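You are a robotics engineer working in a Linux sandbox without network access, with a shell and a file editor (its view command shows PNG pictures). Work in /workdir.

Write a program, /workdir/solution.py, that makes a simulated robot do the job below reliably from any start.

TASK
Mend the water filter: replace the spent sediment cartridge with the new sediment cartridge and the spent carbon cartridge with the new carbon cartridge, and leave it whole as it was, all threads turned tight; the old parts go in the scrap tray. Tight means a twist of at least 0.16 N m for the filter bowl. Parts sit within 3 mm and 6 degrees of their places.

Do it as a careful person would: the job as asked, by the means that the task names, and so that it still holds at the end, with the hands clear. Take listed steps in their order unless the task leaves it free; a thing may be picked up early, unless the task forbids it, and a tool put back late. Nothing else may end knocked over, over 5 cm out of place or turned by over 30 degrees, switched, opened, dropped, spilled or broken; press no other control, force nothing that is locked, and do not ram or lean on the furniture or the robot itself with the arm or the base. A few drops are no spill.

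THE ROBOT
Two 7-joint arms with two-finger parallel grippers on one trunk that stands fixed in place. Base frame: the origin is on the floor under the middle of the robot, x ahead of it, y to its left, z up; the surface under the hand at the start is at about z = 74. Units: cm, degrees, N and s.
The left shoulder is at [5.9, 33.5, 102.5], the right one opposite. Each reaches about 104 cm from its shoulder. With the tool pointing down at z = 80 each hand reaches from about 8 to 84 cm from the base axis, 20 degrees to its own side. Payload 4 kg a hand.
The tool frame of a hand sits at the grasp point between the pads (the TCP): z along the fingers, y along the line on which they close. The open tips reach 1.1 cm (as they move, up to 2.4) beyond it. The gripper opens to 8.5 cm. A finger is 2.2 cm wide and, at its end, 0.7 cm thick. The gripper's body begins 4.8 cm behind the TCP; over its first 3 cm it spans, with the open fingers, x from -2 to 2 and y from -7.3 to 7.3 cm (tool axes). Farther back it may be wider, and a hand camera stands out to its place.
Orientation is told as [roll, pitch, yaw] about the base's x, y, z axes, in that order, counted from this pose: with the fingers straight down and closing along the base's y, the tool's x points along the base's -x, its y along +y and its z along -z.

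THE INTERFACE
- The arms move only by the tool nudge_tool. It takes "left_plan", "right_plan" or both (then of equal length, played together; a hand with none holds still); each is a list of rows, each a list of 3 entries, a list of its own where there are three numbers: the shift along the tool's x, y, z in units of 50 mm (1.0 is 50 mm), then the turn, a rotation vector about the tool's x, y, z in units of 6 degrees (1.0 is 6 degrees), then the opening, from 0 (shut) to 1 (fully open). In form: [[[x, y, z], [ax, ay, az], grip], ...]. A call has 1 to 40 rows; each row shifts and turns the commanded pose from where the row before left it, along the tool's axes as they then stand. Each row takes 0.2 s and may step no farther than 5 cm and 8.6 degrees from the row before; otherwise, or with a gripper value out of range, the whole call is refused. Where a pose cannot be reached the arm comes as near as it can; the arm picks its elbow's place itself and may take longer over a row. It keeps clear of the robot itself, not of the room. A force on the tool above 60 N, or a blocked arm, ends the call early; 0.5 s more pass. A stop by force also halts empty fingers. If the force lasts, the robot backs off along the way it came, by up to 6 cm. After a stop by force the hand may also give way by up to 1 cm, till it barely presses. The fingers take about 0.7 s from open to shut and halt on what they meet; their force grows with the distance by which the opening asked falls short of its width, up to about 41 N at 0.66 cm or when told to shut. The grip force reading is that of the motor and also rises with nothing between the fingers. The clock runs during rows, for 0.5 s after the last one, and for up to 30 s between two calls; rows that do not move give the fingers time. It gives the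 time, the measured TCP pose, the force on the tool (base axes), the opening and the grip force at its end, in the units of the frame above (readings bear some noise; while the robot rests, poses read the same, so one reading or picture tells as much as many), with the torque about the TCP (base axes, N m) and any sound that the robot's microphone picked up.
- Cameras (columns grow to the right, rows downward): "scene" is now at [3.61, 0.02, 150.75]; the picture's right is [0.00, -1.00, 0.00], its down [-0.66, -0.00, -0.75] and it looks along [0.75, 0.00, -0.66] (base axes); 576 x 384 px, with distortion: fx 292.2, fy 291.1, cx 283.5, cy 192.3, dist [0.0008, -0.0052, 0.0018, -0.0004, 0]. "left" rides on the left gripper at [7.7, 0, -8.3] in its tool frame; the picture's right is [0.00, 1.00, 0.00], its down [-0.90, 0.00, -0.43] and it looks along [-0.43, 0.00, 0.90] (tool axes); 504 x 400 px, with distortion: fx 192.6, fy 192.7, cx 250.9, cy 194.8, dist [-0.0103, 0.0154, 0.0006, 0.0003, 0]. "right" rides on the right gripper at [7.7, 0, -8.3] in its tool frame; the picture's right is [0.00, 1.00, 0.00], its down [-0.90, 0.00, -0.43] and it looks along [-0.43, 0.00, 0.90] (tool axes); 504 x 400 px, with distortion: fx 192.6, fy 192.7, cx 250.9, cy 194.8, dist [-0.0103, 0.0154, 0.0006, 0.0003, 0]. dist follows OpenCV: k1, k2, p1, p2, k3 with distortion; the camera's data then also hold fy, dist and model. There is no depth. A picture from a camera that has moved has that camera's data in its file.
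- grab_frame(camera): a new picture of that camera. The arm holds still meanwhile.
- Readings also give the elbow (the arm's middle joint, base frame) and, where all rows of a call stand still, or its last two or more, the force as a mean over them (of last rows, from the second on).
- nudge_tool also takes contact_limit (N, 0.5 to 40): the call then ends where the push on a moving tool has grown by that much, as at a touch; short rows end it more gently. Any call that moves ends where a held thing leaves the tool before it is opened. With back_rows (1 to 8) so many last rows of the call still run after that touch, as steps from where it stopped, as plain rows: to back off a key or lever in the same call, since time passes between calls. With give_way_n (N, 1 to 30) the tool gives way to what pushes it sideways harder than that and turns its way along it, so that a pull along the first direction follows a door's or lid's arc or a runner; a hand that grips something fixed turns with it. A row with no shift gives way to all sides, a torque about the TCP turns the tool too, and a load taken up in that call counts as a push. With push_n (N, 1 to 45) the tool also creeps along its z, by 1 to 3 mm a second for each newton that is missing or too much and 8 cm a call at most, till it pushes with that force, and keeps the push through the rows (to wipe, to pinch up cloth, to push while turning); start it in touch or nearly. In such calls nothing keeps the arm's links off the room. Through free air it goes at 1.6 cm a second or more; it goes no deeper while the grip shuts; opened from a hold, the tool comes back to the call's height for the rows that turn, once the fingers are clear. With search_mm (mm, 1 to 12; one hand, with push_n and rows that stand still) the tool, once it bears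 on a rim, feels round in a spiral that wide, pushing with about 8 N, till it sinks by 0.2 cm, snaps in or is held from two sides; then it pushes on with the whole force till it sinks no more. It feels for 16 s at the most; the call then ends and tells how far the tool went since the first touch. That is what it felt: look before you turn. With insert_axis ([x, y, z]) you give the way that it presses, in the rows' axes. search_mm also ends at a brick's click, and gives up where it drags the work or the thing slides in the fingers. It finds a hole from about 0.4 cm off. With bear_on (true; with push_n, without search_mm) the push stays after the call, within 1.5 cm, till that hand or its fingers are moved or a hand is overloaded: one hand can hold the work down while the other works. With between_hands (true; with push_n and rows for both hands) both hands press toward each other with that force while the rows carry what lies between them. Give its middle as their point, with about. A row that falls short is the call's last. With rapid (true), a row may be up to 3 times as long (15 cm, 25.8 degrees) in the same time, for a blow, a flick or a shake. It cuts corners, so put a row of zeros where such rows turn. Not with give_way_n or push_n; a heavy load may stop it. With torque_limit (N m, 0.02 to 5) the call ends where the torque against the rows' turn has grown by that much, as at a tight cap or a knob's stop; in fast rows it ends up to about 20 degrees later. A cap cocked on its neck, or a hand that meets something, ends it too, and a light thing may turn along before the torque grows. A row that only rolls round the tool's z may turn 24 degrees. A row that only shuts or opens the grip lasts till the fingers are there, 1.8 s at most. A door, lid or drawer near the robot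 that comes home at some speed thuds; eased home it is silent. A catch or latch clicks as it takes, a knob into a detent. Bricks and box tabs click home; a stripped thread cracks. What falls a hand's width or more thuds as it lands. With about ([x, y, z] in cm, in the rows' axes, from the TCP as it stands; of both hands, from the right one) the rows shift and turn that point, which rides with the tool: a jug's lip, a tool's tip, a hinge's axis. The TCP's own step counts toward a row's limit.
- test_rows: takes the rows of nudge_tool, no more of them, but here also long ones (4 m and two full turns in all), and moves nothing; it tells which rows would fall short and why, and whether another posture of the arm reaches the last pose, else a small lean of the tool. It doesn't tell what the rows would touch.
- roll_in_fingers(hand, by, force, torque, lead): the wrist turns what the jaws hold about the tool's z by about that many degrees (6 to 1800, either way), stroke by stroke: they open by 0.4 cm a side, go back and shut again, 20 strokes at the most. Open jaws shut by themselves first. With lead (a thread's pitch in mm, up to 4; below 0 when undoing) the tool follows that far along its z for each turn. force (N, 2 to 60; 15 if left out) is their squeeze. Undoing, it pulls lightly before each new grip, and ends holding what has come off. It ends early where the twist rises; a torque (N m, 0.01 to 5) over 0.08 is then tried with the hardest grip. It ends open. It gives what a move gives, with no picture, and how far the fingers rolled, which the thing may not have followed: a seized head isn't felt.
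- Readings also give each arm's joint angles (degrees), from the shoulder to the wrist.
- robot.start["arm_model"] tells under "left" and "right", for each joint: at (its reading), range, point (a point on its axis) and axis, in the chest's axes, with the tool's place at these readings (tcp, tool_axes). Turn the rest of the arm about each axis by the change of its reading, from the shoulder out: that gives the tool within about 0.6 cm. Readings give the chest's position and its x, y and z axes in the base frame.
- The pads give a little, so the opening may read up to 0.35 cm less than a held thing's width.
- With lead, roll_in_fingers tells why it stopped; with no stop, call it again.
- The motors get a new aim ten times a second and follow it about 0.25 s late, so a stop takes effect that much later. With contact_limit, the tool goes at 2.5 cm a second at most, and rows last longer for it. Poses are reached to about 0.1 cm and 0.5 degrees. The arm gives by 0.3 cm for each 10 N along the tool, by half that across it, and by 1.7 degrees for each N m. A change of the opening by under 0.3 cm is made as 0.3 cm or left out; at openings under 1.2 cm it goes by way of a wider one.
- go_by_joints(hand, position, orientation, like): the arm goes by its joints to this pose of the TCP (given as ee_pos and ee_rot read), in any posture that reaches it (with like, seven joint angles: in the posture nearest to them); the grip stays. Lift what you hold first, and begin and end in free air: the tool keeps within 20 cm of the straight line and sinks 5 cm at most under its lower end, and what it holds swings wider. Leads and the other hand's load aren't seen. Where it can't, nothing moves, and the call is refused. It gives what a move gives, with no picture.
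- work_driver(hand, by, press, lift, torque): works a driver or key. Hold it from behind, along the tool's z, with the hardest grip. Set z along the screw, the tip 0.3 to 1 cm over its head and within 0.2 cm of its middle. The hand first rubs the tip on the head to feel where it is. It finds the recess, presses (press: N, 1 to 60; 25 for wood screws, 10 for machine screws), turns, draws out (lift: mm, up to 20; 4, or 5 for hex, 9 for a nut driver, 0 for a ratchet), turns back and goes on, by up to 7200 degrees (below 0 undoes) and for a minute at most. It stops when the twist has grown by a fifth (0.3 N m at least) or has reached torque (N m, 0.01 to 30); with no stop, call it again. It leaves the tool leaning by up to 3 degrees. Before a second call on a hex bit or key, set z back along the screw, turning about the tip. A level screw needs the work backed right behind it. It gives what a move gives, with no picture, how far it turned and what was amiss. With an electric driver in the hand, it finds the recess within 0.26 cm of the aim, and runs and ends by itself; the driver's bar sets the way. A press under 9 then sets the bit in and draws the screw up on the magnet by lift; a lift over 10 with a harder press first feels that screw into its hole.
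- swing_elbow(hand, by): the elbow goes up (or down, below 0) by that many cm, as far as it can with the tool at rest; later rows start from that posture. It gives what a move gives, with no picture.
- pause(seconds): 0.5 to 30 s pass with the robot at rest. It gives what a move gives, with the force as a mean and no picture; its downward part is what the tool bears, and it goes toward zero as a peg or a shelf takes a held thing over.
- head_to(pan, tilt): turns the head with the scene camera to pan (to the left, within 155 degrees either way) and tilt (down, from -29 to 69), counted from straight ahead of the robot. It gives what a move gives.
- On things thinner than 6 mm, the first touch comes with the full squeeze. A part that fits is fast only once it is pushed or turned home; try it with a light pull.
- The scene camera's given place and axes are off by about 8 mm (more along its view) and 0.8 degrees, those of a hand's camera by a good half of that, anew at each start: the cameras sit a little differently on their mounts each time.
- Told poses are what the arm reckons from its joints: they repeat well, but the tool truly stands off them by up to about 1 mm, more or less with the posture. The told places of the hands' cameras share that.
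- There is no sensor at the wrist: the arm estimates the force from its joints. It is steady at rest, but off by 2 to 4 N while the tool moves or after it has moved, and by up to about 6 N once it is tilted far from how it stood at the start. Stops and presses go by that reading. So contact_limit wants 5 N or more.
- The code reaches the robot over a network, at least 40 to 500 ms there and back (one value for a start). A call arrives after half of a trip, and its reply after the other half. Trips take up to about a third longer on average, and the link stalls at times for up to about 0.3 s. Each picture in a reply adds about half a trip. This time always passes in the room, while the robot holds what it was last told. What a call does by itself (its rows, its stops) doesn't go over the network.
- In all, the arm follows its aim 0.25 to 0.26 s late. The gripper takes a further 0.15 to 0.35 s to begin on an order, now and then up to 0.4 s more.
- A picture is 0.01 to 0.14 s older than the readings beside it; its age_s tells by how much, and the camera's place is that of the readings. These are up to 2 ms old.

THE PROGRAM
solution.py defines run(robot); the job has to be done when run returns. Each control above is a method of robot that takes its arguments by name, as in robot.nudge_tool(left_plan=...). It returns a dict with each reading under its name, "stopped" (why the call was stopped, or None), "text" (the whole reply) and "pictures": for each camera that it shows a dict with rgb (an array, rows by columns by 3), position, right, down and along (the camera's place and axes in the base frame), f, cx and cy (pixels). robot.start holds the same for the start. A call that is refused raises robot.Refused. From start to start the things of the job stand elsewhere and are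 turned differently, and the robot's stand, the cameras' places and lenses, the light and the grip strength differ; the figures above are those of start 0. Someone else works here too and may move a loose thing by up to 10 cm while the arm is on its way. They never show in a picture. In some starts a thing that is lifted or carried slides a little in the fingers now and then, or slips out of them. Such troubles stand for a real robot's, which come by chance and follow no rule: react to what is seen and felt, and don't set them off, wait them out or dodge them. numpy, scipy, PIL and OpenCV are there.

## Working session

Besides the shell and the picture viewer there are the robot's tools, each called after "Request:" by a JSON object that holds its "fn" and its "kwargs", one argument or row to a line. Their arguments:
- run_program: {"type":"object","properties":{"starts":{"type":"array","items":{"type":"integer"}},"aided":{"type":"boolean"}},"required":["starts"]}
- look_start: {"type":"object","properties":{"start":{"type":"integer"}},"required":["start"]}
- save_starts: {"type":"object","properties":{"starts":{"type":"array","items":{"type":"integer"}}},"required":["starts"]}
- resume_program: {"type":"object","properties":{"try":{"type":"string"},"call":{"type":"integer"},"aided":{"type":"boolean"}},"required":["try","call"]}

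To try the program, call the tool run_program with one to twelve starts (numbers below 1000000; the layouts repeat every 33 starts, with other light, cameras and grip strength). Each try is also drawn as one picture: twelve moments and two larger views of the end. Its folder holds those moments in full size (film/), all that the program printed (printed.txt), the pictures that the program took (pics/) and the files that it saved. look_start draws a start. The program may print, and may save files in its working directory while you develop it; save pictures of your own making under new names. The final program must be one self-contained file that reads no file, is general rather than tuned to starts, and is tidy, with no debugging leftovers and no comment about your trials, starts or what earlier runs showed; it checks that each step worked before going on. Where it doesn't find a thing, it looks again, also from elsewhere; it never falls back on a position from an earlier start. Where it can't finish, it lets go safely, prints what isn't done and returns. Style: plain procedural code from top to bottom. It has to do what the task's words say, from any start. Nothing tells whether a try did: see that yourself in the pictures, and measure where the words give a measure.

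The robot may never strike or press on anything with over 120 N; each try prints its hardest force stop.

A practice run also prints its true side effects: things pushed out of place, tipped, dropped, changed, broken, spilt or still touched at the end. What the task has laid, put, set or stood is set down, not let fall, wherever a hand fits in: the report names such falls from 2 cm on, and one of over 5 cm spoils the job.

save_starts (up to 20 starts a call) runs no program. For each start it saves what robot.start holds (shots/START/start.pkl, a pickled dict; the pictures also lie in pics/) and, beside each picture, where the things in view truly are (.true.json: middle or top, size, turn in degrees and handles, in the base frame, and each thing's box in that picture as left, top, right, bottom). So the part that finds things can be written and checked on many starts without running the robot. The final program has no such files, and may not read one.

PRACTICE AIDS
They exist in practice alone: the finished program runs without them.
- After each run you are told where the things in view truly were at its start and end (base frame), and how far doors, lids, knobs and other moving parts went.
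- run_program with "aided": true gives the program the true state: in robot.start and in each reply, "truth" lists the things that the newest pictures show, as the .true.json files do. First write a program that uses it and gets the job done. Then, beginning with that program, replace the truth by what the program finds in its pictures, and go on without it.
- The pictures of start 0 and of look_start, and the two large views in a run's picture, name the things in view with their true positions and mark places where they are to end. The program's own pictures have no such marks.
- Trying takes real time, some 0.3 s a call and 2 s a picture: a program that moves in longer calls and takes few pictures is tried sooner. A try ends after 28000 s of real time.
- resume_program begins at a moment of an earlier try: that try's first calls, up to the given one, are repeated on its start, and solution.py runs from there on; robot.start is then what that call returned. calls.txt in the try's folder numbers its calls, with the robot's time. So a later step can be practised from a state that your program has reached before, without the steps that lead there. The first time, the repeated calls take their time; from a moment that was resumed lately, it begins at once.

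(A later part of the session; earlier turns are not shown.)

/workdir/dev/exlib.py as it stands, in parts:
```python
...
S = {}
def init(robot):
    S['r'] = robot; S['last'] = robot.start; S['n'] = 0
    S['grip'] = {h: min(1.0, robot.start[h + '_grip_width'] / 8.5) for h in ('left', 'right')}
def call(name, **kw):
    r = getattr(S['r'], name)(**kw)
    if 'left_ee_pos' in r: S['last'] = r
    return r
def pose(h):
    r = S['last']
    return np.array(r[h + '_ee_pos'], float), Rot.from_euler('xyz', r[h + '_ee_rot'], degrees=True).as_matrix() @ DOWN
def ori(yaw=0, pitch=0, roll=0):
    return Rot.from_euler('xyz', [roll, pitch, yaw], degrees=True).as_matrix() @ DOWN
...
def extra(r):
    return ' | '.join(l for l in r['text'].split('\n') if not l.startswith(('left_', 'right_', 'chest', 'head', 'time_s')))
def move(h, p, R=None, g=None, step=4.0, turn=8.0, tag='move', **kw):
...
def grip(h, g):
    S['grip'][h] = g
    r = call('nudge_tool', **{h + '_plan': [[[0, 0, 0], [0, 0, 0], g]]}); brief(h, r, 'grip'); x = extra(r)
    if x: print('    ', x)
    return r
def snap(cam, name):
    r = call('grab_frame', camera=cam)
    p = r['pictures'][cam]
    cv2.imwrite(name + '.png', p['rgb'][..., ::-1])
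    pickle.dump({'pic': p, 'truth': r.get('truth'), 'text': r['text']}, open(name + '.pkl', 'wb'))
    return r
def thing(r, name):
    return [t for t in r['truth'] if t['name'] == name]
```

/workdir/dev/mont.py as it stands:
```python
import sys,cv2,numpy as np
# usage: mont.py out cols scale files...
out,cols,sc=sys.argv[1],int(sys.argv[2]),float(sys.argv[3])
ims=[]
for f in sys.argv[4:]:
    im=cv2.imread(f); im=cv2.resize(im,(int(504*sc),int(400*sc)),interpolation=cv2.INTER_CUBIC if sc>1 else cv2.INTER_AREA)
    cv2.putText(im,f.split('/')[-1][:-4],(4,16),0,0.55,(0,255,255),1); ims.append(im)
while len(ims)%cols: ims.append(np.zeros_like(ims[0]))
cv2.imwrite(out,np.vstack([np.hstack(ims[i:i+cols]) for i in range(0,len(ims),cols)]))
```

Request:
{"fn": "resume_program", "kwargs": {
  "try": "runs/003_start0",
  "call": 19,
  "aided": true
}}

```text
start 0: the program ran to its end; ended at 232 s after 28 calls; force stops 0; side effects: tf sediment old is still touched; tf bowl sediment is still touched; picture: runs/004_start0/film.png
truly, at the start (base frame, cm): filter manifold middle [62.4, 6.4, 77.1], turned -84.0 degrees; new sediment cartridge middle [84.5, -16.8, 75.5], turned -90.0 degrees; new carbon cartridge middle [63.7, -26.6, 75.5], turned -35.0 degrees; filter bowl middle [61.8, 11.8, 83.5], turned -84.0 degrees; filter bowl middle [63.0, 0.9, 83.5], turned -84.0 degrees; spent sediment cartridge middle [61.8, 11.8, 82.9], turned -84.0 degrees; spent carbon cartridge middle [63.0, 0.9, 82.9], turned -84.0 degrees; scrap top [76.9, 36.6, 74.4], turned -90.0 degrees; cartridge board middle [73.3, -14.9, 74.7], turned -86.0 degrees; scrap tray middle [76.9, 36.6, 75.7], turned -90.0 degrees
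truly, at the end (base frame, cm): filter manifold middle [62.5, 6.6, 77.1], turned -80.0 degrees; new sediment cartridge middle [84.5, -16.8, 75.5], turned -90.0 degrees; new carbon cartridge middle [63.7, -26.6, 75.5], turned -35.0 degrees; filter bowl middle [49.4, 30.1, 94.7], turned -20.0 degrees; filter bowl middle [63.5, 1.2, 83.5], turned -80.0 degrees; spent sediment cartridge middle [61.5, 11.9, 82.9], turned -85.0 degrees; spent carbon cartridge middle [63.6, 1.2, 82.9], turned -80.0 degrees; scrap top [76.9, 36.6, 74.4], turned -90.0 degrees; scrap tray middle [76.9, 36.6, 75.7], turned -90.0 degrees; cartridge board middle [73.3, -14.9, 74.7], turned -86.0 degrees; water filter leaflet middle [99.6, 12.7, 87.3], turned -101.0 degrees
0.13, 0.15, 0.06] w 3.08 ff 41.2 J [36.0, 77.7, -77.1, 8.4, 75.7, 100.3, 135.7] stop None
     right joints allow a turn about the tool's z of: [310.0, -40.0]
move right t 222.1 pos [61.73, 11.84, 87.9] rot [-0.2, -0.2, -0.1] F [-0.3, -0.9, 1.4] T [0.08, -0.06, 0.11] w 3.08 ff 41.0 J [36.6, 77.4, -76.8, 7.0, 75.7, 100.9, 136.4] stop None
     right joints allow a turn about the tool's z of: [310.0, -40.0]
move right t 223.5 pos [61.6, 11.72, 89.93] rot [0.0, -0.4, -0.1] F [1.1, -1.4, -1.3] T [0.07, 0.14, -0.03] w 3.08 ff 40.7 J [39.1, 76.3, -75.9, 1.1, 75.9, 103.1, 139.8] stop None
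     right hand out of reach, approached as far as the arm can: row 2 (row 2: joint 4 at its end (1 is at the shoulder); short by 2.1 cm and 0.0 degrees) | right joints allow a turn about the tool's z of: [310.0, -40.0]
   T filter manifold [62.5, 6.6, 77.1] -80.0 0
   T spent sediment cartridge [61.4, 11.7, 87.3] -85.0 2
   T spent carbon cartridge [63.6, 1.2, 82.9] -80.0 0
move right t 225.2 pos [61.81, 11.65, 90.0] rot [0.2, -0.6, -0.1] F [1.0, -0.8, -0.5] T [0.16, 0.16, 0.0] w 3.08 ff 41.1 J [38.9, 76.3, -75.9, 1.1, 75.8, 102.8, 139.9] stop None
     right hand out of reach, approached as far as the arm can: row 1 (row 1: joint 4 at its end (1 is at the shoulder); short by 2.1 cm and 0.0 degrees) | right joints allow a turn about the tool's z of: [310.0, -30.0]
   T filter manifold [62.5, 6.6, 77.1] -80.0 0
   T spent sediment cartridge [61.6, 11.6, 87.3] -85.0 2
   T spent carbon cartridge [63.6, 1.2, 82.9] -80.0 0
move right t 226.9 pos [61.79, 11.68, 89.96] rot [0.2, -0.6, -0.1] F [0.9, -1.3, -0.3] T [0.23, 0.16, 0.0] w 3.08 ff 40.6 J [39.0, 76.3, -75.8, 1.1, 75.8, 102.8, 139.9] stop None
     right joints allow a turn about the tool's z of: [310.0, -30.0]
move right t 231.3 pos [61.77, 11.86, 85.59] rot [0.7, -0.2, 0.0] F [-0.6, -0.7, 1.7] T [0.03, 0.09, 0.02] w 3.08 ff 40.3 J [32.3, 78.2, -76.9, 16.5, 73.8, 97.0, 131.5] stop stopped in row 18 (right hand): the force on the tool changed by as much as was asked; the commanded pose now lies on the row's line, as far along as the tool got
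     right joints allow a turn about the tool's z of: [300.0, -40.0] | stopped in row 18 (right hand): the force on the tool changed by as much as was asked; the commanded pose now lies on the row's line, as far along as the tool got
   T filter manifold [62.5, 6.6, 77.1] -80.0 0
   T spent sediment cartridge [61.5, 11.9, 82.9] -85.0 2
   T spent carbon cartridge [63.6, 1.2, 82.9] -80.0 0
```

```bash
cd /workdir; grep -v "joints allow a turn about the tool's z of: \[[-0-9., ]*\]$" runs/004_start0/printed.txt | cut -c1-230 | head -42; cd runs/004_start0; python3 ../../dev/mont.py /workdir/m1.png 3 1.0 b0.png b2.png b3.png b4.png b5.png b7.png
```

```text
roll left t 141.6 pos [61.78, 11.85, 86.96] rot [-1.0, -0.2, 178.9] F [1.1, 0.7, 0.4] T [0.01, 0.22, 0.21] w 6.33 ff 0.1 J [22.4, 47.9, 2.7, 66.1, -1.2, 66.6, -19.0] stop None
fingers rolled: -360.0 | strokes: 4
   T filter manifold [62.4, 6.4, 77.1] -84.0 0
   T filter bowl [61.8, 11.8, 84.4] -82.0 0
   T filter bowl [63.0, 0.9, 83.5] -84.0 0
roll left t 189.7 pos [62.2, 12.03, 88.31] rot [2.1, 0.9, -5.0] F [-0.6, 0.5, -2.4] T [0.04, -0.04, 0.04] w 4.16 ff 40.5 J [40.7, 53.2, 44.8, 63.9, -33.4, 76.4, -175.5] stop it has come off its thread and is still held
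fingers rolled: -281.0 | strokes: 6 | stopped: it has come off its thread and is still held
   T filter manifold [62.6, 6.9, 77.1] -80.0 0
   T filter bowl [61.5, 12.1, 85.0] -20.0 2
   T filter bowl [63.5, 1.5, 83.5] -80.0 0
grip left t 191.4 pos [62.2, 12.03, 88.29] rot [2.1, 0.9, -5.0] F [-0.6, 0.5, -2.4] T [0.04, 0.0, 0.04] w 4.16 ff 40.1 J [40.7, 53.2, 44.8, 63.9, -33.4, 76.4, -175.5] stop None
move left t 193.3 pos [62.28, 12.08, 89.8] rot [2.1, 0.9, -5.0] F [1.1, -0.4, -2.1] T [0.23, 0.31, 0.01] w 4.16 ff 40.2 J [41.0, 52.7, 46.4, 62.5, -33.9, 78.7, -175.4] stop None
move left t 198.0 pos [62.19, 12.04, 99.31] rot [2.0, 0.9, -4.9] F [1.0, 1.1, -2.0] T [-0.1, 0.24, -0.08] w 4.16 ff 40.3 J [41.3, 50.5, 55.9, 51.4, -37.7, 94.0, -175.8] stop None
   T filter manifold [62.6, 6.9, 77.1] -80.0 0
   T filter bowl [61.5, 12.1, 96.0] -20.0 2
   T filter bowl [63.5, 1.5, 83.5] -80.0 0
   T spent sediment cartridge [61.6, 12.3, 82.9] -86.0 0
   T spent carbon cartridge [63.6, 1.5, 82.9] -80.0 0
move left t 201.4 pos [50.0, 30.0, 98.01] rot [2.0, 0.9, -5.0] F [0.5, 1.1, -1.2] T [-0.02, -0.01, 0.12] w 4.16 ff 40.2 J [45.8, 32.0, 64.3, 93.1, -27.5, 73.9, -152.0] stop None
move right t 205.3 pos [61.72, 6.34, 96.21] rot [0.0, -0.1, 42.1] F [0.7, -0.9, 1.5] T [0.22, 0.09, 0.07] w 8.53 ff 0.0 J [27.8, 70.2, -84.4, 18.1, 78.4, 106.9, 175.4] stop None
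   T spent sediment cartridge [61.6, 12.3, 82.9] -86.0 0
   T spent carbon cartridge [63.6, 1.5, 82.9] -80.0 0
move right t 208.2 pos [61.59, 9.84, 93.96] rot [0.2, -0.3, 14.0] F [-0.3, -0.9, 1.0] T [0.09, -0.01, 0.15] w 8.53 ff 0.0 J [37.8, 73.1, -79.3, 1.1, 78.9, 106.4, 155.0] stop None
move right t 209.7 pos [61.9, 11.81, 85.54] rot [-0.3, -0.2, -0.2] F [-0.2, -1.8, 1.3] T [0.19, 0.01, 0.06] w 8.53 ff 0.1 J [34.3, 78.8, -77.9, 12.4, 76.2, 98.5, 133.3] stop None
grip right t 212.5 pos [61.76, 12.15, 85.66] rot [0.5, -0.2, 0.1] F [1.7, 3.4, 0.7] T [0.31, 0.17, -0.02] w 3.08 ff 40.7 J [33.7, 78.6, -78.3, 13.9, 75.8, 97.9, 132.6] stop None
move right t 214.1 pos [61.75, 12.1, 85.71] rot [0.9, -0.3, 0.2] F [2.9, 6.0, -1.8] T [0.61, 0.15, -0.04] w 3.08 ff 40.8 J [32.5, 78.3, -78.6, 16.4, 75.4, 97.2, 131.5] stop None
move right t 215.8 pos [61.74, 12.07, 86.32] rot [1.3, -0.2, 0.3] F [1.6, 8.0, -2.8] T [0.9, 0.04, -0.11] w 3.08 ff 40.2 J [32.3, 77.8, -78.7, 16.2, 75.1, 97.5, 131.8] stop None
move right t 217.3 pos [61.72, 11.71, 86.69] rot [1.3, 0.1, 0.4] F [-0.6, 7.9, -1.6] T [0.94, 0.07, -0.1] w 3.08 ff 41.2 J [31.8, 77.5, -78.8, 16.7, 74.7, 97.9, 131.8] stop None
move right t 218.7 pos [62.1, 10.94, 87.37] rot [0.0, -0.2, -0.2] F [1.5, -2.3, 2.3] T [0.24, 0.06, 0.0] w 3.08 ff 40.8 J [33.1, 77.2, -77.8, 13.3, 75.4, 99.5, 133.5] stop None
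move right t 220.6 pos [61.82, 11.82, 87.36] rot [-0.2, -0.2, -0.1] F [1.0, -1.5, 2.6] T [0.13, 0.15, 0.06] w 3.08 ff 41.2 J [36.0, 77.7, -77.1, 8.4, 75.7, 100.3, 135.7] stop None
move right t 222.1 pos [61.73, 11.84, 87.9] rot [-0.2, -0.2, -0.1] F [-0.3, -0.9, 1.4] T [0.08, -0.06, 0.11] w 3.08 ff 41.0 J [36.6, 77.4, -76.8, 7.0, 75.7, 100.9, 136.4] stop None
move right t 223.5 pos [61.6, 11.72, 89.93] rot [0.0, -0.4, -0.1] F [1.1, -1.4, -1.3] T [0.07, 0.14, -0.03] w 3.08 ff 40.7 J [39.1, 76.3, -75.9, 1.1, 75.9, 103.1, 139.8] stop None
   T filter manifold [62.5, 6.6, 77.1] -80.0 0
   T spent sediment cartridge [61.4, 11.7, 87.3] -85.0 2
   T spent carbon cartridge [63.6, 1.2, 82.9] -80.0 0
move right t 225.2 pos [61.81, 11.65, 90.0] rot [0.2, -0.6, -0.1] F [1.0, -0.8, -0.5] T [0.16, 0.16, 0.0] w 3.08 ff 41.1 J [38.9, 76.3, -75.9, 1.1, 75.8, 102.8, 139.9] stop None
   T filter manifold [62.5, 6.6, 77.1] -80.0 0
   T spent sediment cartridge [61.6, 11.6, 87.3] -85.0 2
   T spent carbon cartridge [63.6, 1.2, 82.9] -80.0 0
move right t 226.9 pos [61.79, 11.68, 89.96] rot [0.2, -0.6, -0.1] F [0.9, -1.3, -0.3] T [0.23, 0.16, 0.0] w 3.08 ff 40.6 J [39.0, 76.3, -75.8, 1.1, 75.8, 102.8, 139.9] stop None
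move right t 231.3 pos [61.77, 11.86, 85.59] rot [0.7, -0.2, 0.0] F [-0.6, -0.7, 1.7] T [0.03, 0.09, 0.02] w 3.08 ff 40.3 J [32.3, 78.2, -76.9, 16.5, 73.8, 97.0, 131.5] stop stopped in row 18 (right hand): the force on the tool ch
     right joints allow a turn about the tool's z of: [300.0, -40.0] | stopped in row 18 (right hand): the force on the tool changed by as much as was asked; the commanded pose now lies on the row's line, as far along as the tool 
```

View /workdir/m1.png

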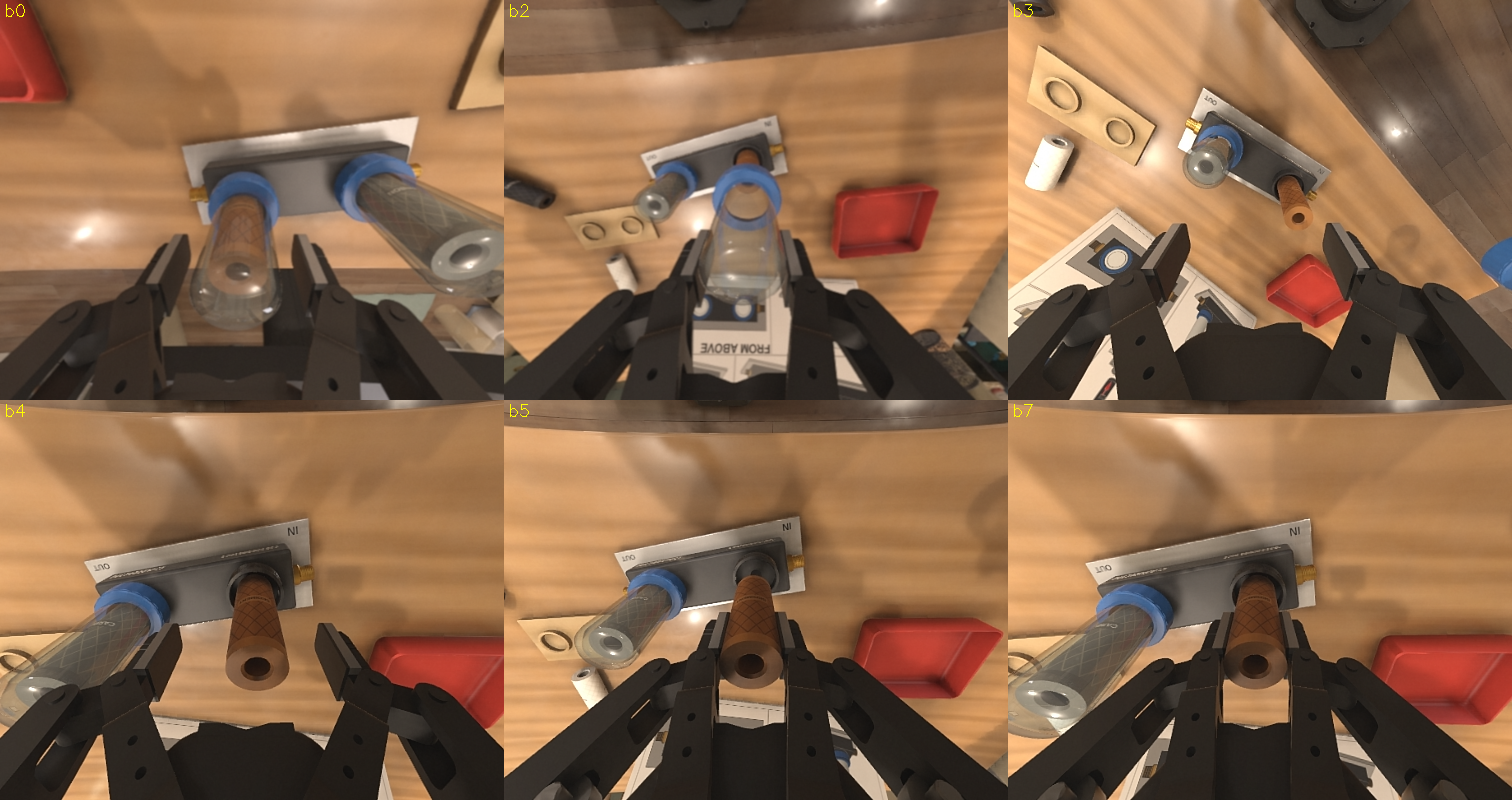

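```bash
cd /workdir/dev
cat > e3.py <<'E'
def tr(r, *names):
    for t in r['truth']:
        if any(n in t['name'] for n in names): print('   T', t['name'], t.get('centre'), t['yaw'], t.get('tilt'))
def short(h, r, tag):
    print(tag, 't', r['time_s'], r[h + '_ee_pos'], r[h + '_ee_rot'], 'F', r[h + '_force'], 'T', r[h + '_ft_torque'], 'w', r[h + '_grip_width'], 'J7', r[h + '_joint angles'][6], r['stopped'] or '')
def twist(h, deg, lead=0.3, step=8.0, tag='tw', **kw):
    n = int(np.ceil(abs(deg) / step))
    r = call('nudge_tool', **{h + '_plan': [[[0, 0, lead * deg / 360 / n / 5], [0, 0, deg / n / 6], S['grip'][h]]] * n}, **kw)
    short(h, r, tag + ' %d' % deg); return r
def run(robot):
    t0 = time.time()
    init(robot)
    s = thing(robot.start, 'spent sediment cartridge')[0]['centre']
    h = 'left'
    move('right', [45, -35, 102], ori(0))
    for i, yaw in enumerate((0, 70, 140)):
        move(h, [s[0], s[1] - 3, 94], ori(yaw)); snap(h, 'c%d' % i)
    move(h, [s[0], s[1], 92], ori(0))
    move(h, [s[0], s[1], 84.5], ori(0), g=0.75)
    for k in range(2): move(h, [s[0], s[1], 84.5], ori(0))
    print(robot.test_rows(left_plan=[[[0,0,0],[0,0,-50],0.5]]))
    print(robot.test_rows(left_plan=[[[0,0,0],[0,0,20],0.5]]))
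    grip(h, 0)
    for k in range(12): twist(h, -3, step=1.5)
    tr(snap(h, 'c3'), 'bowl', 'manifold')
    total = 36
    for stroke in range(5):
        for k in range(3):
            twist(h, -88 if stroke == 0 else -100)
        tr(snap(h, 'c4_%d' % stroke), 'bowl', 'manifold')
        if stroke >= 2:
            r = call('nudge_tool', left_plan=[[[0,0,-0.01],[0,0,0],0]]*3); short(h, r, 'pull')
            tr(snap(h, 'c5_%d' % stroke), 'bowl', 'manifold')
            r = call('nudge_tool', left_plan=[[[0,0,0.01],[0,0,0],0]]*3); short(h, r, 'back')
        if stroke == 4: break
        grip(h, 0.7)
        twist(h, 300, lead=0, step=24)
        grip(h, 0)
    print('real', time.time() - t0)
E
cat exlib.py e3.py > ../solution.py
```

```text
(no output)
```

Request:
{"fn": "run_program", "kwargs": {
  "starts": [0],
  "aided": true
}}

```text
start 0: the program ran to its end; ended at 142 s after 68 calls; force stops 0; side effects: tf bowl sediment is still touched; picture: runs/005_start0/film.png
truly, at the start (base frame, cm): filter manifold middle [62.4, 6.4, 77.1], turned -84.0 degrees; new sediment cartridge middle [84.5, -16.8, 75.5], turned -90.0 degrees; new carbon cartridge middle [63.7, -26.6, 75.5], turned -35.0 degrees; filter bowl middle [61.8, 11.8, 83.5], turned -84.0 degrees; filter bowl middle [63.0, 0.9, 83.5], turned -84.0 degrees; spent sediment cartridge middle [61.8, 11.8, 82.9], turned -84.0 degrees; spent carbon cartridge middle [63.0, 0.9, 82.9], turned -84.0 degrees; scrap top [76.9, 36.6, 74.4], turned -90.0 degrees; cartridge board middle [73.3, -14.9, 74.7], turned -86.0 degrees; scrap tray middle [76.9, 36.6, 75.7], turned -90.0 degrees
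truly, at the end (base frame, cm): filter manifold middle [62.4, 6.3, 77.1], turned -84.0 degrees; new sediment cartridge middle [84.5, -16.8, 75.5], turned -90.0 degrees; new carbon cartridge middle [63.7, -26.6, 75.5], turned -35.0 degrees; filter bowl middle [61.8, 11.8, 84.6], turned -16.0 degrees; filter bowl middle [63.0, 0.9, 83.5], turned -84.0 degrees; spent sediment cartridge middle [61.8, 11.8, 82.9], turned -84.0 degrees; spent carbon cartridge middle [63.0, 0.9, 82.9], turned -84.0 degrees; scrap top [76.9, 36.6, 74.4], turned -90.0 degrees; scrap tray middle [76.9, 36.6, 75.7], turned -90.0 degrees; cartridge board middle [73.3, -14.9, 74.7], turned -86.0 degrees; water filter leaflet middle [99.6, 12.7, 87.3], turned -101.0 degrees
[0.0, 0.1, -0.3] F [-1.3, 2.1, -0.1] T [0.29, 0.04, -0.08] w 4.24 ff 40.6 J [-6.1, 69.0, -75.4, 66.1, 64.8, 86.1, 124.0] stop None
     left joints allow a turn about the tool's z of: [50.0, -360.0]
tw -100 t 106.9 [61.8, 11.9, 85.7] [-0.1, 0.0, 99.7] F [0.4, 3.2, 0.1] T [0.29, 0.06, 0.04] w 4.24 J7 29.1 
tw -100 t 110.4 [61.8, 11.84, 85.88] [-0.3, 0.0, -160.1] F [-0.3, 1.8, -0.1] T [0.17, -0.05, -0.07] w 4.24 J7 -62.6 
tw -100 t 113.9 [61.82, 11.84, 86.02] [0.1, -0.1, -60.3] F [0.7, -0.2, -1.3] T [0.2, 0.27, -0.07] w 4.24 J7 -150.2 
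   T filter manifold [62.4, 6.4, 77.1] -84.0 0
   T filter bowl [61.8, 11.8, 84.6] 38.0 1
   T filter bowl [63.0, 0.9, 83.5] -84.0 0
pull t 115.9 [61.78, 11.85, 86.14] [0.0, -0.1, -60.4] F [1.1, -0.7, -2.0] T [0.29, 0.31, 0.12] w 4.24 J7 -150.1 
   T filter manifold [62.4, 6.4, 77.1] -84.0 0
   T filter bowl [61.8, 11.8, 84.7] 38.0 1
   T filter bowl [63.0, 0.9, 83.5] -84.0 0
back t 118.0 [61.78, 11.86, 85.99] [0.0, 0.0, -60.4] F [0.9, -0.6, -1.7] T [0.05, 0.22, 0.09] w 4.24 J7 -150.1 
grip left t 119.5 pos [61.79, 11.86, 86.02] rot [0.0, -0.1, -60.4] F [0.8, -0.6, -1.1] T [0.06, 0.2, 0.1] w 5.92 ff 0.0 J [11.9, 49.7, -18.4, 67.1, 15.3, 65.4, -150.1] stop None
     left joints allow a turn about the tool's z of: [350.0, -60.0]
tw 300 t 125.3 [61.79, 11.86, 85.98] [-0.1, 0.2, -0.4] F [-0.5, -0.2, -0.8] T [0.23, -0.05, 0.01] w 5.92 J7 123.9 
grip left t 127.5 pos [61.79, 11.86, 85.96] rot [0.0, 0.2, -0.2] F [-0.7, -0.1, -0.7] T [0.15, 0.1, 0.02] w 4.2 ff 40.1 J [-6.2, 69.4, -76.8, 65.7, 65.6, 87.2, 123.7] stop None
     left joints allow a turn about the tool's z of: [50.0, -360.0]
tw -100 t 131.0 [61.85, 11.82, 86.06] [0.3, -0.1, 100.0] F [0.6, -0.5, -1.2] T [0.25, 0.28, -0.02] w 4.2 J7 28.7 
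tw -100 t 134.6 [61.82, 11.86, 86.29] [-0.1, -0.3, -160.4] F [-0.3, 1.2, -1.4] T [-0.04, -0.06, -0.03] w 4.16 J7 -62.8 
tw -100 t 138.1 [61.82, 11.83, 86.38] [0.0, 0.1, -60.1] F [0.1, 1.3, -0.8] T [0.07, 0.07, -0.03] w 4.16 J7 -152.2 
   T filter manifold [62.4, 6.3, 77.1] -84.0 0
   T filter bowl [61.8, 11.8, 84.7] -16.0 1
   T filter bowl [63.0, 0.9, 83.5] -84.0 0
pull t 140.1 [61.81, 11.84, 86.5] [0.0, 0.1, -60.3] F [-0.3, 1.2, -1.1] T [0.02, 0.1, -0.01] w 4.16 J7 -152.0 
   T filter manifold [62.4, 6.3, 77.1] -84.0 0
   T filter bowl [61.8, 11.8, 84.8] -16.0 1
   T filter bowl [63.0, 0.9, 83.5] -84.0 0
back t 142.2 [61.81, 11.85, 86.33] [0.0, 0.1, -60.3] F [-0.1, 1.4, -1.2] T [0.02, 0.12, 0.16] w 4.16 J7 -152.0 
real 273.7359743118286
```

```bash
cd /workdir; cat > dev/pr.sh <<'E'
grep -v "^ *\(left\|right\) joints allow a turn about the tool's z of: \[[-0-9., ]*\]$" /workdir/runs/$1*/printed.txt | cut -c1-${2:-200}
E
bash dev/pr.sh 005 260 | sed -n '7,200p' | grep -v "63.0, 0.9"
```

```text
move left t 19.8 pos [61.81, 11.78, 84.54] rot [0.0, -0.1, -0.3] F [-1.7, 1.6, 1.0] T [-0.26, -0.19, 0.16] w 6.43 ff 0.1 J [9.1, 51.8, -24.6, 67.8, 21.3, 64.6, 146.0] stop None
move left t 20.8 pos [61.83, 11.92, 84.51] rot [0.0, 0.4, 0.2] F [-1.0, 1.8, 0.8] T [-0.33, -0.12, 0.31] w 6.43 ff 0.1 J [9.0, 52.1, -24.6, 67.2, 21.0, 65.4, 145.9] stop None
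{'stopped': None, 'text': 'every row is in reach', 'every row is in reach': '', 'truth': [{'name': 'filter manifold', 'centre': [62.4, 6.4, 77.1], 'size': [23.0, 9.6, 6.2], 'yaw': -84.0, 'tilt': 0, 'foot_top_z': [74.0, 80.2]}, {'name': 'new sediment cartridge'
{'stopped': None, 'text': 'left hand would fall short: row 1 (row 1: joint 7 at its end (1 is at the shoulder); short by 0.0 cm and 63.0 degrees; another posture of the arm reaches the last pose)', 'left hand would fall short': 'row 1 (row 1: joint 7 at its en
grip left t 23.8 pos [61.82, 11.94, 84.54] rot [0.0, 0.4, 0.2] F [-1.3, 4.2, 0.5] T [-0.28, -0.01, 0.22] w 4.28 ff 40.4 J [9.0, 52.1, -24.6, 67.2, 21.0, 65.3, 145.9] stop None
tw -3 t 25.1 [61.82, 11.94, 84.54] [0.0, 0.4, 2.4] F [-1.1, 3.7, 0.8] T [0.01, -0.13, -0.19] w 4.28 J7 143.9 
tw -3 t 26.4 [61.82, 11.94, 84.55] [0.0, 0.4, 5.5] F [-1.7, 3.8, 1.1] T [0.14, -0.08, -0.38] w 4.28 J7 141.2 
tw -3 t 27.6 [61.82, 11.94, 84.55] [0.0, 0.4, 8.7] F [-1.2, 3.3, 1.2] T [0.03, -0.11, -0.16] w 4.28 J7 138.4 
tw -3 t 28.9 [61.82, 11.94, 84.55] [0.0, 0.4, 11.7] F [-1.1, 3.9, 1.1] T [-0.03, -0.11, -0.1] w 4.28 J7 135.8 
tw -3 t 30.2 [61.82, 11.94, 84.55] [0.0, 0.4, 14.8] F [-1.4, 4.5, 0.8] T [-0.1, 0.08, -0.17] w 4.28 J7 133.1 
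tw -3 t 31.5 [61.82, 11.94, 84.56] [0.0, 0.3, 17.9] F [-1.8, 2.9, 1.0] T [0.01, 0.08, -0.01] w 4.28 J7 130.3 
tw -3 t 32.7 [61.81, 11.94, 84.56] [0.0, 0.3, 20.7] F [-0.7, 3.5, 1.0] T [-0.14, 0.02, -0.13] w 4.28 J7 127.9 
tw -3 t 34.1 [61.81, 11.94, 84.56] [0.0, 0.3, 23.9] F [-0.5, 3.3, 0.8] T [0.0, -0.01, -0.1] w 4.28 J7 125.1 
tw -3 t 35.3 [61.81, 11.94, 84.56] [0.0, 0.3, 26.8] F [-0.6, 3.5, 0.7] T [-0.12, 0.04, 0.02] w 4.28 J7 122.5 
tw -3 t 36.6 [61.81, 11.92, 84.57] [0.0, 0.3, 30.0] F [-0.2, 3.0, 1.6] T [0.07, -0.04, -0.01] w 4.28 J7 119.7 
tw -3 t 37.9 [61.81, 11.92, 84.57] [0.0, 0.3, 33.2] F [-0.4, 3.2, 2.7] T [0.01, 0.04, 0.01] w 4.28 J7 117.0 
tw -3 t 39.3 [61.81, 11.92, 84.57] [0.0, 0.2, 36.1] F [-0.7, 2.0, 0.7] T [0.08, 0.0, 0.13] w 4.28 J7 114.4 
   T filter manifold [62.4, 6.4, 77.1] -84.0 0
   T filter bowl [61.8, 11.8, 83.5] -48.0 0
tw -88 t 43.0 [61.81, 11.92, 84.65] [-0.1, 0.1, 124.0] F [-1.1, 4.6, -1.4] T [-0.09, -0.44, 0.08] w 4.28 J7 38.6 
tw -88 t 46.1 [61.79, 11.93, 84.7] [-0.1, 0.2, -147.9] F [0.3, 6.9, 0.0] T [-0.32, 0.17, 0.06] w 4.28 J7 -38.8 
tw -88 t 49.2 [61.81, 11.94, 84.8] [0.0, 0.2, -60.0] F [-0.9, 4.7, 0.0] T [-0.19, -0.03, -0.07] w 4.28 J7 -116.7 
   T filter manifold [62.4, 6.4, 77.1] -84.0 0
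   T filter bowl [61.8, 11.8, 83.7] -144.0 0
grip left t 51.2 pos [61.8, 11.86, 84.8] rot [0.0, 0.2, -60.0] F [-1.3, 2.3, -0.6] T [-0.25, -0.21, -0.11] w 5.96 ff 0.0 J [41.5, 54.6, 45.2, 69.3, -37.6, 70.7, -116.9] stop None
tw 300 t 56.6 [61.79, 11.93, 84.81] [-0.2, 0.1, 0.2] F [0.0, 1.2, -1.0] T [0.02, 0.11, 0.02] w 5.96 J7 124.0 
grip left t 58.6 pos [61.79, 11.92, 84.83] rot [0.0, 0.1, 0.1] F [-1.0, 3.7, -0.9] T [-0.16, -0.05, -0.04] w 4.28 ff 40.8 J [-5.9, 68.1, -72.3, 66.6, 62.8, 83.7, 124.2] stop None
tw -100 t 62.1 [61.82, 11.89, 84.95] [-0.1, 0.0, 100.2] F [-2.7, 4.1, 1.2] T [0.1, -0.12, 0.03] w 4.28 J7 29.7 
tw -100 t 65.6 [61.82, 11.92, 85.0] [-0.1, 0.0, -160.1] F [-1.5, 4.4, -1.4] T [-0.09, -0.14, -0.1] w 4.28 J7 -60.4 
tw -100 t 69.1 [61.81, 11.94, 85.1] [0.0, 0.0, -59.8] F [-0.1, 3.5, -4.2] T [0.07, 0.13, -0.05] w 4.28 J7 -148.1 
   T filter manifold [62.4, 6.4, 77.1] -84.0 0
   T filter bowl [61.8, 11.8, 84.0] 156.0 0
grip left t 71.1 pos [61.82, 11.81, 85.22] rot [0.0, 0.0, -59.8] F [0.6, 0.2, -1.7] T [0.07, 0.17, 0.27] w 5.96 ff 0.1 J [14.3, 49.6, -13.3, 67.6, 11.3, 64.0, -148.1] stop None
tw 300 t 76.9 [61.8, 11.82, 85.18] [-0.1, 0.0, -0.3] F [-0.9, 0.4, -1.2] T [0.07, -0.15, 0.07] w 5.96 J7 124.4 
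grip left t 79.1 pos [61.79, 11.88, 85.25] rot [0.0, 0.0, -0.1] F [-1.8, 2.8, -0.7] T [0.05, -0.09, -0.01] w 4.28 ff 40.6 J [-6.0, 68.0, -73.0, 66.6, 63.1, 84.2, 124.2] stop None
tw -100 t 82.6 [61.82, 11.88, 85.33] [-0.1, -0.1, 100.0] F [0.7, 1.4, -0.3] T [-0.05, -0.07, -0.03] w 4.28 J7 29.7 
tw -100 t 86.0 [61.85, 11.91, 85.4] [-0.1, 0.0, -160.0] F [-1.3, 4.6, -2.7] T [-0.24, -0.19, 0.01] w 4.28 J7 -61.5 
tw -100 t 89.5 [61.79, 11.96, 85.5] [0.0, 0.0, -59.7] F [-0.1, 4.5, -3.1] T [-0.03, 0.06, 0.09] w 4.28 J7 -149.4 
   T filter manifold [62.4, 6.4, 77.1] -84.0 0
   T filter bowl [61.8, 11.8, 84.2] 97.0 0
pull t 91.6 [61.79, 11.96, 85.5] [0.0, 0.0, -59.7] F [0.5, 4.4, -4.7] T [-0.04, 0.05, 0.08] w 4.28 J7 -149.4 
   T filter manifold [62.4, 6.4, 77.1] -84.0 0
   T filter bowl [61.8, 11.8, 84.2] 97.0 0
back t 93.7 [61.79, 11.96, 85.5] [0.0, 0.1, -59.7] F [0.0, 4.6, -3.2] T [-0.02, 0.07, 0.09] w 4.28 J7 -149.4 
grip left t 95.4 pos [61.82, 11.83, 85.6] rot [0.0, 0.0, -60.2] F [-0.2, 1.2, -0.4] T [0.04, -0.02, 0.12] w 5.96 ff 0.0 J [13.1, 49.7, -15.8, 67.3, 13.3, 64.8, -149.0] stop None
tw 300 t 101.3 [61.84, 11.9, 85.61] [-0.1, 0.1, -0.5] F [-0.3, -0.4, -0.3] T [0.36, 0.05, 0.02] w 5.96 J7 124.2 
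grip left t 103.4 pos [61.83, 11.89, 85.62] rot [0.0, 0.1, -0.3] F [-1.3, 2.1, -0.1] T [0.29, 0.04, -0.08] w 4.24 ff 40.6 J [-6.1, 69.0, -75.4, 66.1, 64.8, 86.1, 124.0] stop None
tw -100 t 106.9 [61.8, 11.9, 85.7] [-0.1, 0.0, 99.7] F [0.4, 3.2, 0.1] T [0.29, 0.06, 0.04] w 4.24 J7 29.1 
tw -100 t 110.4 [61.8, 11.84, 85.88] [-0.3, 0.0, -160.1] F [-0.3, 1.8, -0.1] T [0.17, -0.05, -0.07] w 4.24 J7 -62.6 
tw -100 t 113.9 [61.82, 11.84, 86.02] [0.1, -0.1, -60.3] F [0.7, -0.2, -1.3] T [0.2, 0.27, -0.07] w 4.24 J7 -150.2 
   T filter manifold [62.4, 6.4, 77.1] -84.0 0
   T filter bowl [61.8, 11.8, 84.6] 38.0 1
pull t 115.9 [61.78, 11.85, 86.14] [0.0, -0.1, -60.4] F [1.1, -0.7, -2.0] T [0.29, 0.31, 0.12] w 4.24 J7 -150.1 
   T filter manifold [62.4, 6.4, 77.1] -84.0 0
   T filter bowl [61.8, 11.8, 84.7] 38.0 1
back t 118.0 [61.78, 11.86, 85.99] [0.0, 0.0, -60.4] F [0.9, -0.6, -1.7] T [0.05, 0.22, 0.09] w 4.24 J7 -150.1 
grip left t 119.5 pos [61.79, 11.86, 86.02] rot [0.0, -0.1, -60.4] F [0.8, -0.6, -1.1] T [0.06, 0.2, 0.1] w 5.92 ff 0.0 J [11.9, 49.7, -18.4, 67.1, 15.3, 65.4, -150.1] stop None
tw 300 t 125.3 [61.79, 11.86, 85.98] [-0.1, 0.2, -0.4] F [-0.5, -0.2, -0.8] T [0.23, -0.05, 0.01] w 5.92 J7 123.9 
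grip left t 127.5 pos [61.79, 11.86, 85.96] rot [0.0, 0.2, -0.2] F [-0.7, -0.1, -0.7] T [0.15, 0.1, 0.02] w 4.2 ff 40.1 J [-6.2, 69.4, -76.8, 65.7, 65.6, 87.2, 123.7] stop None
tw -100 t 131.0 [61.85, 11.82, 86.06] [0.3, -0.1, 100.0] F [0.6, -0.5, -1.2] T [0.25, 0.28, -0.02] w 4.2 J7 28.7 
tw -100 t 134.6 [61.82, 11.86, 86.29] [-0.1, -0.3, -160.4] F [-0.3, 1.2, -1.4] T [-0.04, -0.06, -0.03] w 4.16 J7 -62.8 
tw -100 t 138.1 [61.82, 11.83, 86.38] [0.0, 0.1, -60.1] F [0.1, 1.3, -0.8] T [0.07, 0.07, -0.03] w 4.16 J7 -152.2 
   T filter manifold [62.4, 6.3, 77.1] -84.0 0
   T filter bowl [61.8, 11.8, 84.7] -16.0 1
pull t 140.1 [61.81, 11.84, 86.5] [0.0, 0.1, -60.3] F [-0.3, 1.2, -1.1] T [0.02, 0.1, -0.01] w 4.16 J7 -152.0 
   T filter manifold [62.4, 6.3, 77.1] -84.0 0
   T filter bowl [61.8, 11.8, 84.8] -16.0 1
back t 142.2 [61.81, 11.85, 86.33] [0.0, 0.1, -60.3] F [-0.1, 1.4, -1.2] T [0.02, 0.12, 0.16] w 4.16 J7 -152.0 
real 273.7359743118286
```

```bash
cd /workdir/dev
python3 - <<'E'
s=open('e3.py').read()
open('exlib.py','a').write(s[:s.index('def run')])
E
cat > e4.py <<'E'
def rest(h, tag):
    r = call('nudge_tool', **{h + '_plan': [[[0, 0, 0], [0, 0, 0], S['grip'][h]]] * 5}); short(h, r, tag); return r
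def screw(h, deg, **kw):
    n = int(round(abs(deg) / 8)); sg = np.sign(deg); rs = []
    for i in range(n):
        rs.append([[0, 0, sg * (0.004 if i % 3 == 1 else 0)], [0, 0, sg * 8 / 6], S['grip'][h]])
    r = call('nudge_tool', **{h + '_plan': rs}, **kw); short(h, r, 'screw %d' % deg); return r
def st(r): print('   ', [(t['name'][7:10], t['centre'], t['yaw'], t['tilt']) for t in r['truth'] if t['name'].startswith('filter') and t['centre'][1] > 3])
def run(robot):
    init(robot); h = 'left'; S['grip'][h] = 0
    r = call('nudge_tool', left_plan=[[[0,0,0.02],[0,0,0],0]]*3); short(h, r, 'down')
    done = False
    for stroke in range(6):
        for k in range(3):
            r = screw(h, 96, torque_limit=0.3)
            if r['stopped']: done = True; break
        st(snap(h, 'd%d' % stroke))
        if done: break
        grip(h, 0.7); twist(h, -288, lead=0, step=24); grip(h, 0)
    rest(h, 'rest')
    for k in range(12):
        call('nudge_tool', left_plan=[[[0,0,0],[0,0,2/6],0]]); rest(h, 'rest +2')
        if k % 3 == 2: st(snap(h, 'e%d' % k))
    grip(h, 0.7); rest(h, 'open')
    for i in range(40): print(' ' * 90)
E
cat exlib.py e4.py > ../solution.py
```

```text
(no output)
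```

Request:
{"fn": "resume_program", "kwargs": {
  "try": "runs/005_start0",
  "call": 68,
  "aided": true
}}

```text
start 0: the program ran to its end; ended at 214 s after 42 calls; force stops 0; side effects: none; picture: runs/006_start0/film.png
truly, at the start (base frame, cm): filter manifold middle [62.4, 6.4, 77.1], turned -84.0 degrees; new sediment cartridge middle [84.5, -16.8, 75.5], turned -90.0 degrees; new carbon cartridge middle [63.7, -26.6, 75.5], turned -35.0 degrees; filter bowl middle [61.8, 11.8, 83.5], turned -84.0 degrees; filter bowl middle [63.0, 0.9, 83.5], turned -84.0 degrees; spent sediment cartridge middle [61.8, 11.8, 82.9], turned -84.0 degrees; spent carbon cartridge middle [63.0, 0.9, 82.9], turned -84.0 degrees; scrap top [76.9, 36.6, 74.4], turned -90.0 degrees; cartridge board middle [73.3, -14.9, 74.7], turned -86.0 degrees; scrap tray middle [76.9, 36.6, 75.7], turned -90.0 degrees
truly, at the end (base frame, cm): filter manifold middle [62.4, 6.3, 77.1], turned -84.0 degrees; new sediment cartridge middle [84.5, -16.8, 75.5], turned -90.0 degrees; new carbon cartridge middle [63.7, -26.6, 75.5], turned -35.0 degrees; filter bowl middle [61.8, 11.8, 84.0], turned -86.0 degrees; filter bowl middle [63.0, 0.9, 83.5], turned -84.0 degrees; spent sediment cartridge middle [61.8, 11.8, 82.9], turned -84.0 degrees; spent carbon cartridge middle [63.0, 0.9, 82.9], turned -84.0 degrees; scrap top [76.9, 36.6, 74.4], turned -90.0 degrees; scrap tray middle [76.9, 36.6, 75.7], turned -90.0 degrees; cartridge board middle [73.3, -14.9, 74.7], turned -86.0 degrees; water filter leaflet middle [99.6, 12.7, 87.3], turned -101.0 degrees
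```

```bash
cd /workdir; bash dev/pr.sh 006 190 | grep -v "^ *$" | grep -v ^grip
```

```text
down t 143.7 [61.85, 11.83, 86.06] [0.0, 0.1, -60.3] F [0.3, 1.5, -0.4] T [-0.34, 0.12, 0.09] w 4.16 J7 -152.0 
screw 96 t 147.3 [61.73, 11.86, 86.01] [0.0, 0.1, -156.7] F [-3.6, 2.7, -2.4] T [-0.19, -0.31, 0.15] w 4.16 J7 -66.3 
screw 96 t 150.6 [61.77, 11.88, 85.93] [0.0, -0.1, 107.7] F [-1.3, 3.1, -0.4] T [0.11, -0.06, 0.01] w 4.16 J7 21.2 
screw 96 t 154.7 [61.83, 11.86, 85.84] [0.1, 0.0, 11.7] F [-1.9, -0.4, -1.6] T [0.13, -0.29, 0.12] w 4.16 J7 112.2 
    [('man', [62.4, 6.3, 77.1], -84.0, 0), ('bow', [61.8, 11.8, 84.1], 56.0, 0)]
tw -288 t 161.9 [61.86, 11.82, 85.87] [0.0, 0.2, -60.0] F [0.0, 0.2, -1.1] T [0.04, 0.13, 0.0] w 5.96 J7 -111.0 
screw 96 t 168.2 [61.73, 11.85, 85.75] [-0.2, 0.0, -156.6] F [-3.9, 1.6, 1.0] T [-0.02, -0.07, -0.09] w 4.28 J7 -23.2 
screw 96 t 169.9 [61.72, 11.88, 85.73] [-0.2, 0.0, -178.6] F [-2.1, 0.6, -1.5] T [0.06, -0.22, 0.05] w 4.28 J7 -4.0 stopped in row 4 (left hand): the torque grew by the amount asked; the com
    [('man', [62.4, 6.3, 77.1], -84.0, 0), ('bow', [61.8, 11.8, 84.0], -62.0, 0)]
rest t 172.3 [61.72, 11.88, 85.73] [-0.2, 0.0, -178.5] F [-1.5, 0.7, -1.5] T [0.03, -0.21, 0.05] w 4.28 J7 -4.1 
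rest +2 t 175.3 [61.72, 11.89, 85.73] [-0.2, 0.0, 179.3] F [-0.8, 1.2, -1.1] T [0.01, -0.08, 0.16] w 4.28 J7 -2.2 
rest +2 t 178.3 [61.72, 11.89, 85.72] [-0.2, 0.0, 177.5] F [-0.5, 1.8, -0.9] T [0.09, 0.07, 0.22] w 4.28 J7 -0.6 
rest +2 t 181.2 [61.72, 11.89, 85.72] [-0.2, 0.0, 175.5] F [0.1, 1.1, -0.2] T [0.01, 0.08, 0.19] w 4.28 J7 1.1 
    [('man', [62.4, 6.3, 77.1], -84.0, 0), ('bow', [61.8, 11.8, 84.0], -68.0, 0)]
rest +2 t 184.8 [61.72, 11.89, 85.72] [-0.2, 0.0, 173.4] F [0.1, 0.6, -0.9] T [0.06, -0.07, 0.01] w 4.28 J7 3.0 
rest +2 t 187.8 [61.72, 11.9, 85.72] [-0.2, 0.0, 171.4] F [0.2, 1.0, -0.8] T [-0.04, -0.09, 0.14] w 4.28 J7 4.7 
rest +2 t 190.8 [61.72, 11.9, 85.72] [-0.2, 0.0, 169.6] F [0.1, 0.8, -0.8] T [-0.05, -0.03, 0.12] w 4.28 J7 6.3 
    [('man', [62.4, 6.3, 77.1], -84.0, 0), ('bow', [61.8, 11.8, 84.0], -74.0, 0)]
rest +2 t 194.3 [61.72, 11.9, 85.72] [-0.2, 0.0, 167.4] F [0.4, 1.8, -0.3] T [-0.08, -0.02, 0.23] w 4.28 J7 8.2 
rest +2 t 197.4 [61.72, 11.9, 85.71] [-0.2, 0.0, 165.4] F [-0.5, 1.8, -1.1] T [-0.21, -0.02, 0.14] w 4.28 J7 10.0 
rest +2 t 200.3 [61.73, 11.89, 85.72] [-0.2, 0.0, 163.4] F [-0.6, 1.6, -0.6] T [-0.14, -0.02, 0.03] w 4.28 J7 11.7 
    [('man', [62.4, 6.3, 77.1], -84.0, 0), ('bow', [61.8, 11.8, 84.0], -80.0, 0)]
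rest +2 t 203.9 [61.73, 11.89, 85.72] [-0.2, 0.0, 161.6] F [-0.2, 1.3, -1.4] T [-0.14, -0.09, -0.02] w 4.28 J7 13.2 
rest +2 t 206.8 [61.73, 11.89, 85.72] [-0.2, 0.0, 159.3] F [-1.2, 1.0, -1.2] T [0.11, -0.24, 0.0] w 4.28 J7 15.2 
rest +2 t 209.8 [61.73, 11.89, 85.72] [-0.2, 0.0, 157.6] F [0.1, 0.7, -1.5] T [-0.02, 0.0, 0.1] w 4.28 J7 16.8 
    [('man', [62.4, 6.3, 77.1], -84.0, 0), ('bow', [61.8, 11.8, 84.0], -86.0, 0)]
open t 213.9 [61.74, 11.89, 85.72] [-0.2, 0.0, 157.6] F [0.1, 0.5, -1.5] T [0.0, -0.01, 0.06] w 5.96 J7 16.8 
```

```bash
cd /workdir/dev && python3 - <<'E'
s=open('e4.py').read()
open('exlib.py','a').write(s[:s.index('def run')])
E
cat > e5.py <<'E'
def run(robot):
    init(robot); h = 'left'; S['grip'][h] = 0
    t0=time.time()
    r = call('nudge_tool', left_plan=[[[0,0,0.02],[0,0,0],0]]*3); short(h, r, 'down')
    screw(h, 288); st(snap(h, 'd0'))
    for k in range(2):
        r = call('roll_in_fingers', hand=h, by=1200, force=20, lead=3.0, torque=0.3); short(h, r, 'roll'); print(extra(r))
        st(snap(h, 'd1%d' % k))
        if r['stopped']: break
    print('real', time.time()-t0)
    if r['left_joint angles'][6] > 60: twist(h, -120, lead=0, step=24)
    S['grip'][h] = 0; grip(h, 0)
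    for k in range(14):
        r = call('nudge_tool', left_plan=[[[0,0,0],[0,0,2/6],0]]); short(h, r, '+2')
        print('      Tz', [call('pause', seconds=0.5)['left_ft_torque'][2] for i in range(4)], call('pause', seconds=2)['left_ft_torque'][2])
        if k % 2 == 1: st(snap(h, 'e%d' % k))
    grip(h, 0.7); print('      Tz', [call('pause', seconds=0.5)['left_ft_torque'][2] for i in range(8)])
    for i in range(40): print(' ' * 90)
E
cat exlib.py e5.py > ../solution.py
```

```text
(no output)
```

Request:
{"fn": "resume_program", "kwargs": {
  "try": "runs/005_start0",
  "call": 68,
  "aided": true
}}

```text
start 0: the program ran to its end; ended at 394 s after 108 calls; force stops 0; side effects: none; picture: runs/007_start0/film.png
truly, at the start (base frame, cm): filter manifold middle [62.4, 6.4, 77.1], turned -84.0 degrees; new sediment cartridge middle [84.5, -16.8, 75.5], turned -90.0 degrees; new carbon cartridge middle [63.7, -26.6, 75.5], turned -35.0 degrees; filter bowl middle [61.8, 11.8, 83.5], turned -84.0 degrees; filter bowl middle [63.0, 0.9, 83.5], turned -84.0 degrees; spent sediment cartridge middle [61.8, 11.8, 82.9], turned -84.0 degrees; spent carbon cartridge middle [63.0, 0.9, 82.9], turned -84.0 degrees; scrap top [76.9, 36.6, 74.4], turned -90.0 degrees; cartridge board middle [73.3, -14.9, 74.7], turned -86.0 degrees; scrap tray middle [76.9, 36.6, 75.7], turned -90.0 degrees
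truly, at the end (base frame, cm): filter manifold middle [62.4, 6.3, 77.1], turned -84.0 degrees; new sediment cartridge middle [84.5, -16.8, 75.5], turned -90.0 degrees; new carbon cartridge middle [63.7, -26.6, 75.5], turned -35.0 degrees; filter bowl middle [61.8, 11.8, 83.5], turned -31.0 degrees; filter bowl middle [63.0, 0.9, 83.5], turned -84.0 degrees; spent sediment cartridge middle [61.8, 11.8, 82.9], turned -84.0 degrees; spent carbon cartridge middle [63.0, 0.9, 82.9], turned -84.0 degrees; scrap top [76.9, 36.6, 74.4], turned -90.0 degrees; scrap tray middle [76.9, 36.6, 75.7], turned -90.0 degrees; cartridge board middle [73.3, -14.9, 74.7], turned -86.0 degrees; water filter leaflet middle [99.6, 12.7, 87.3], turned -101.0 degrees
```

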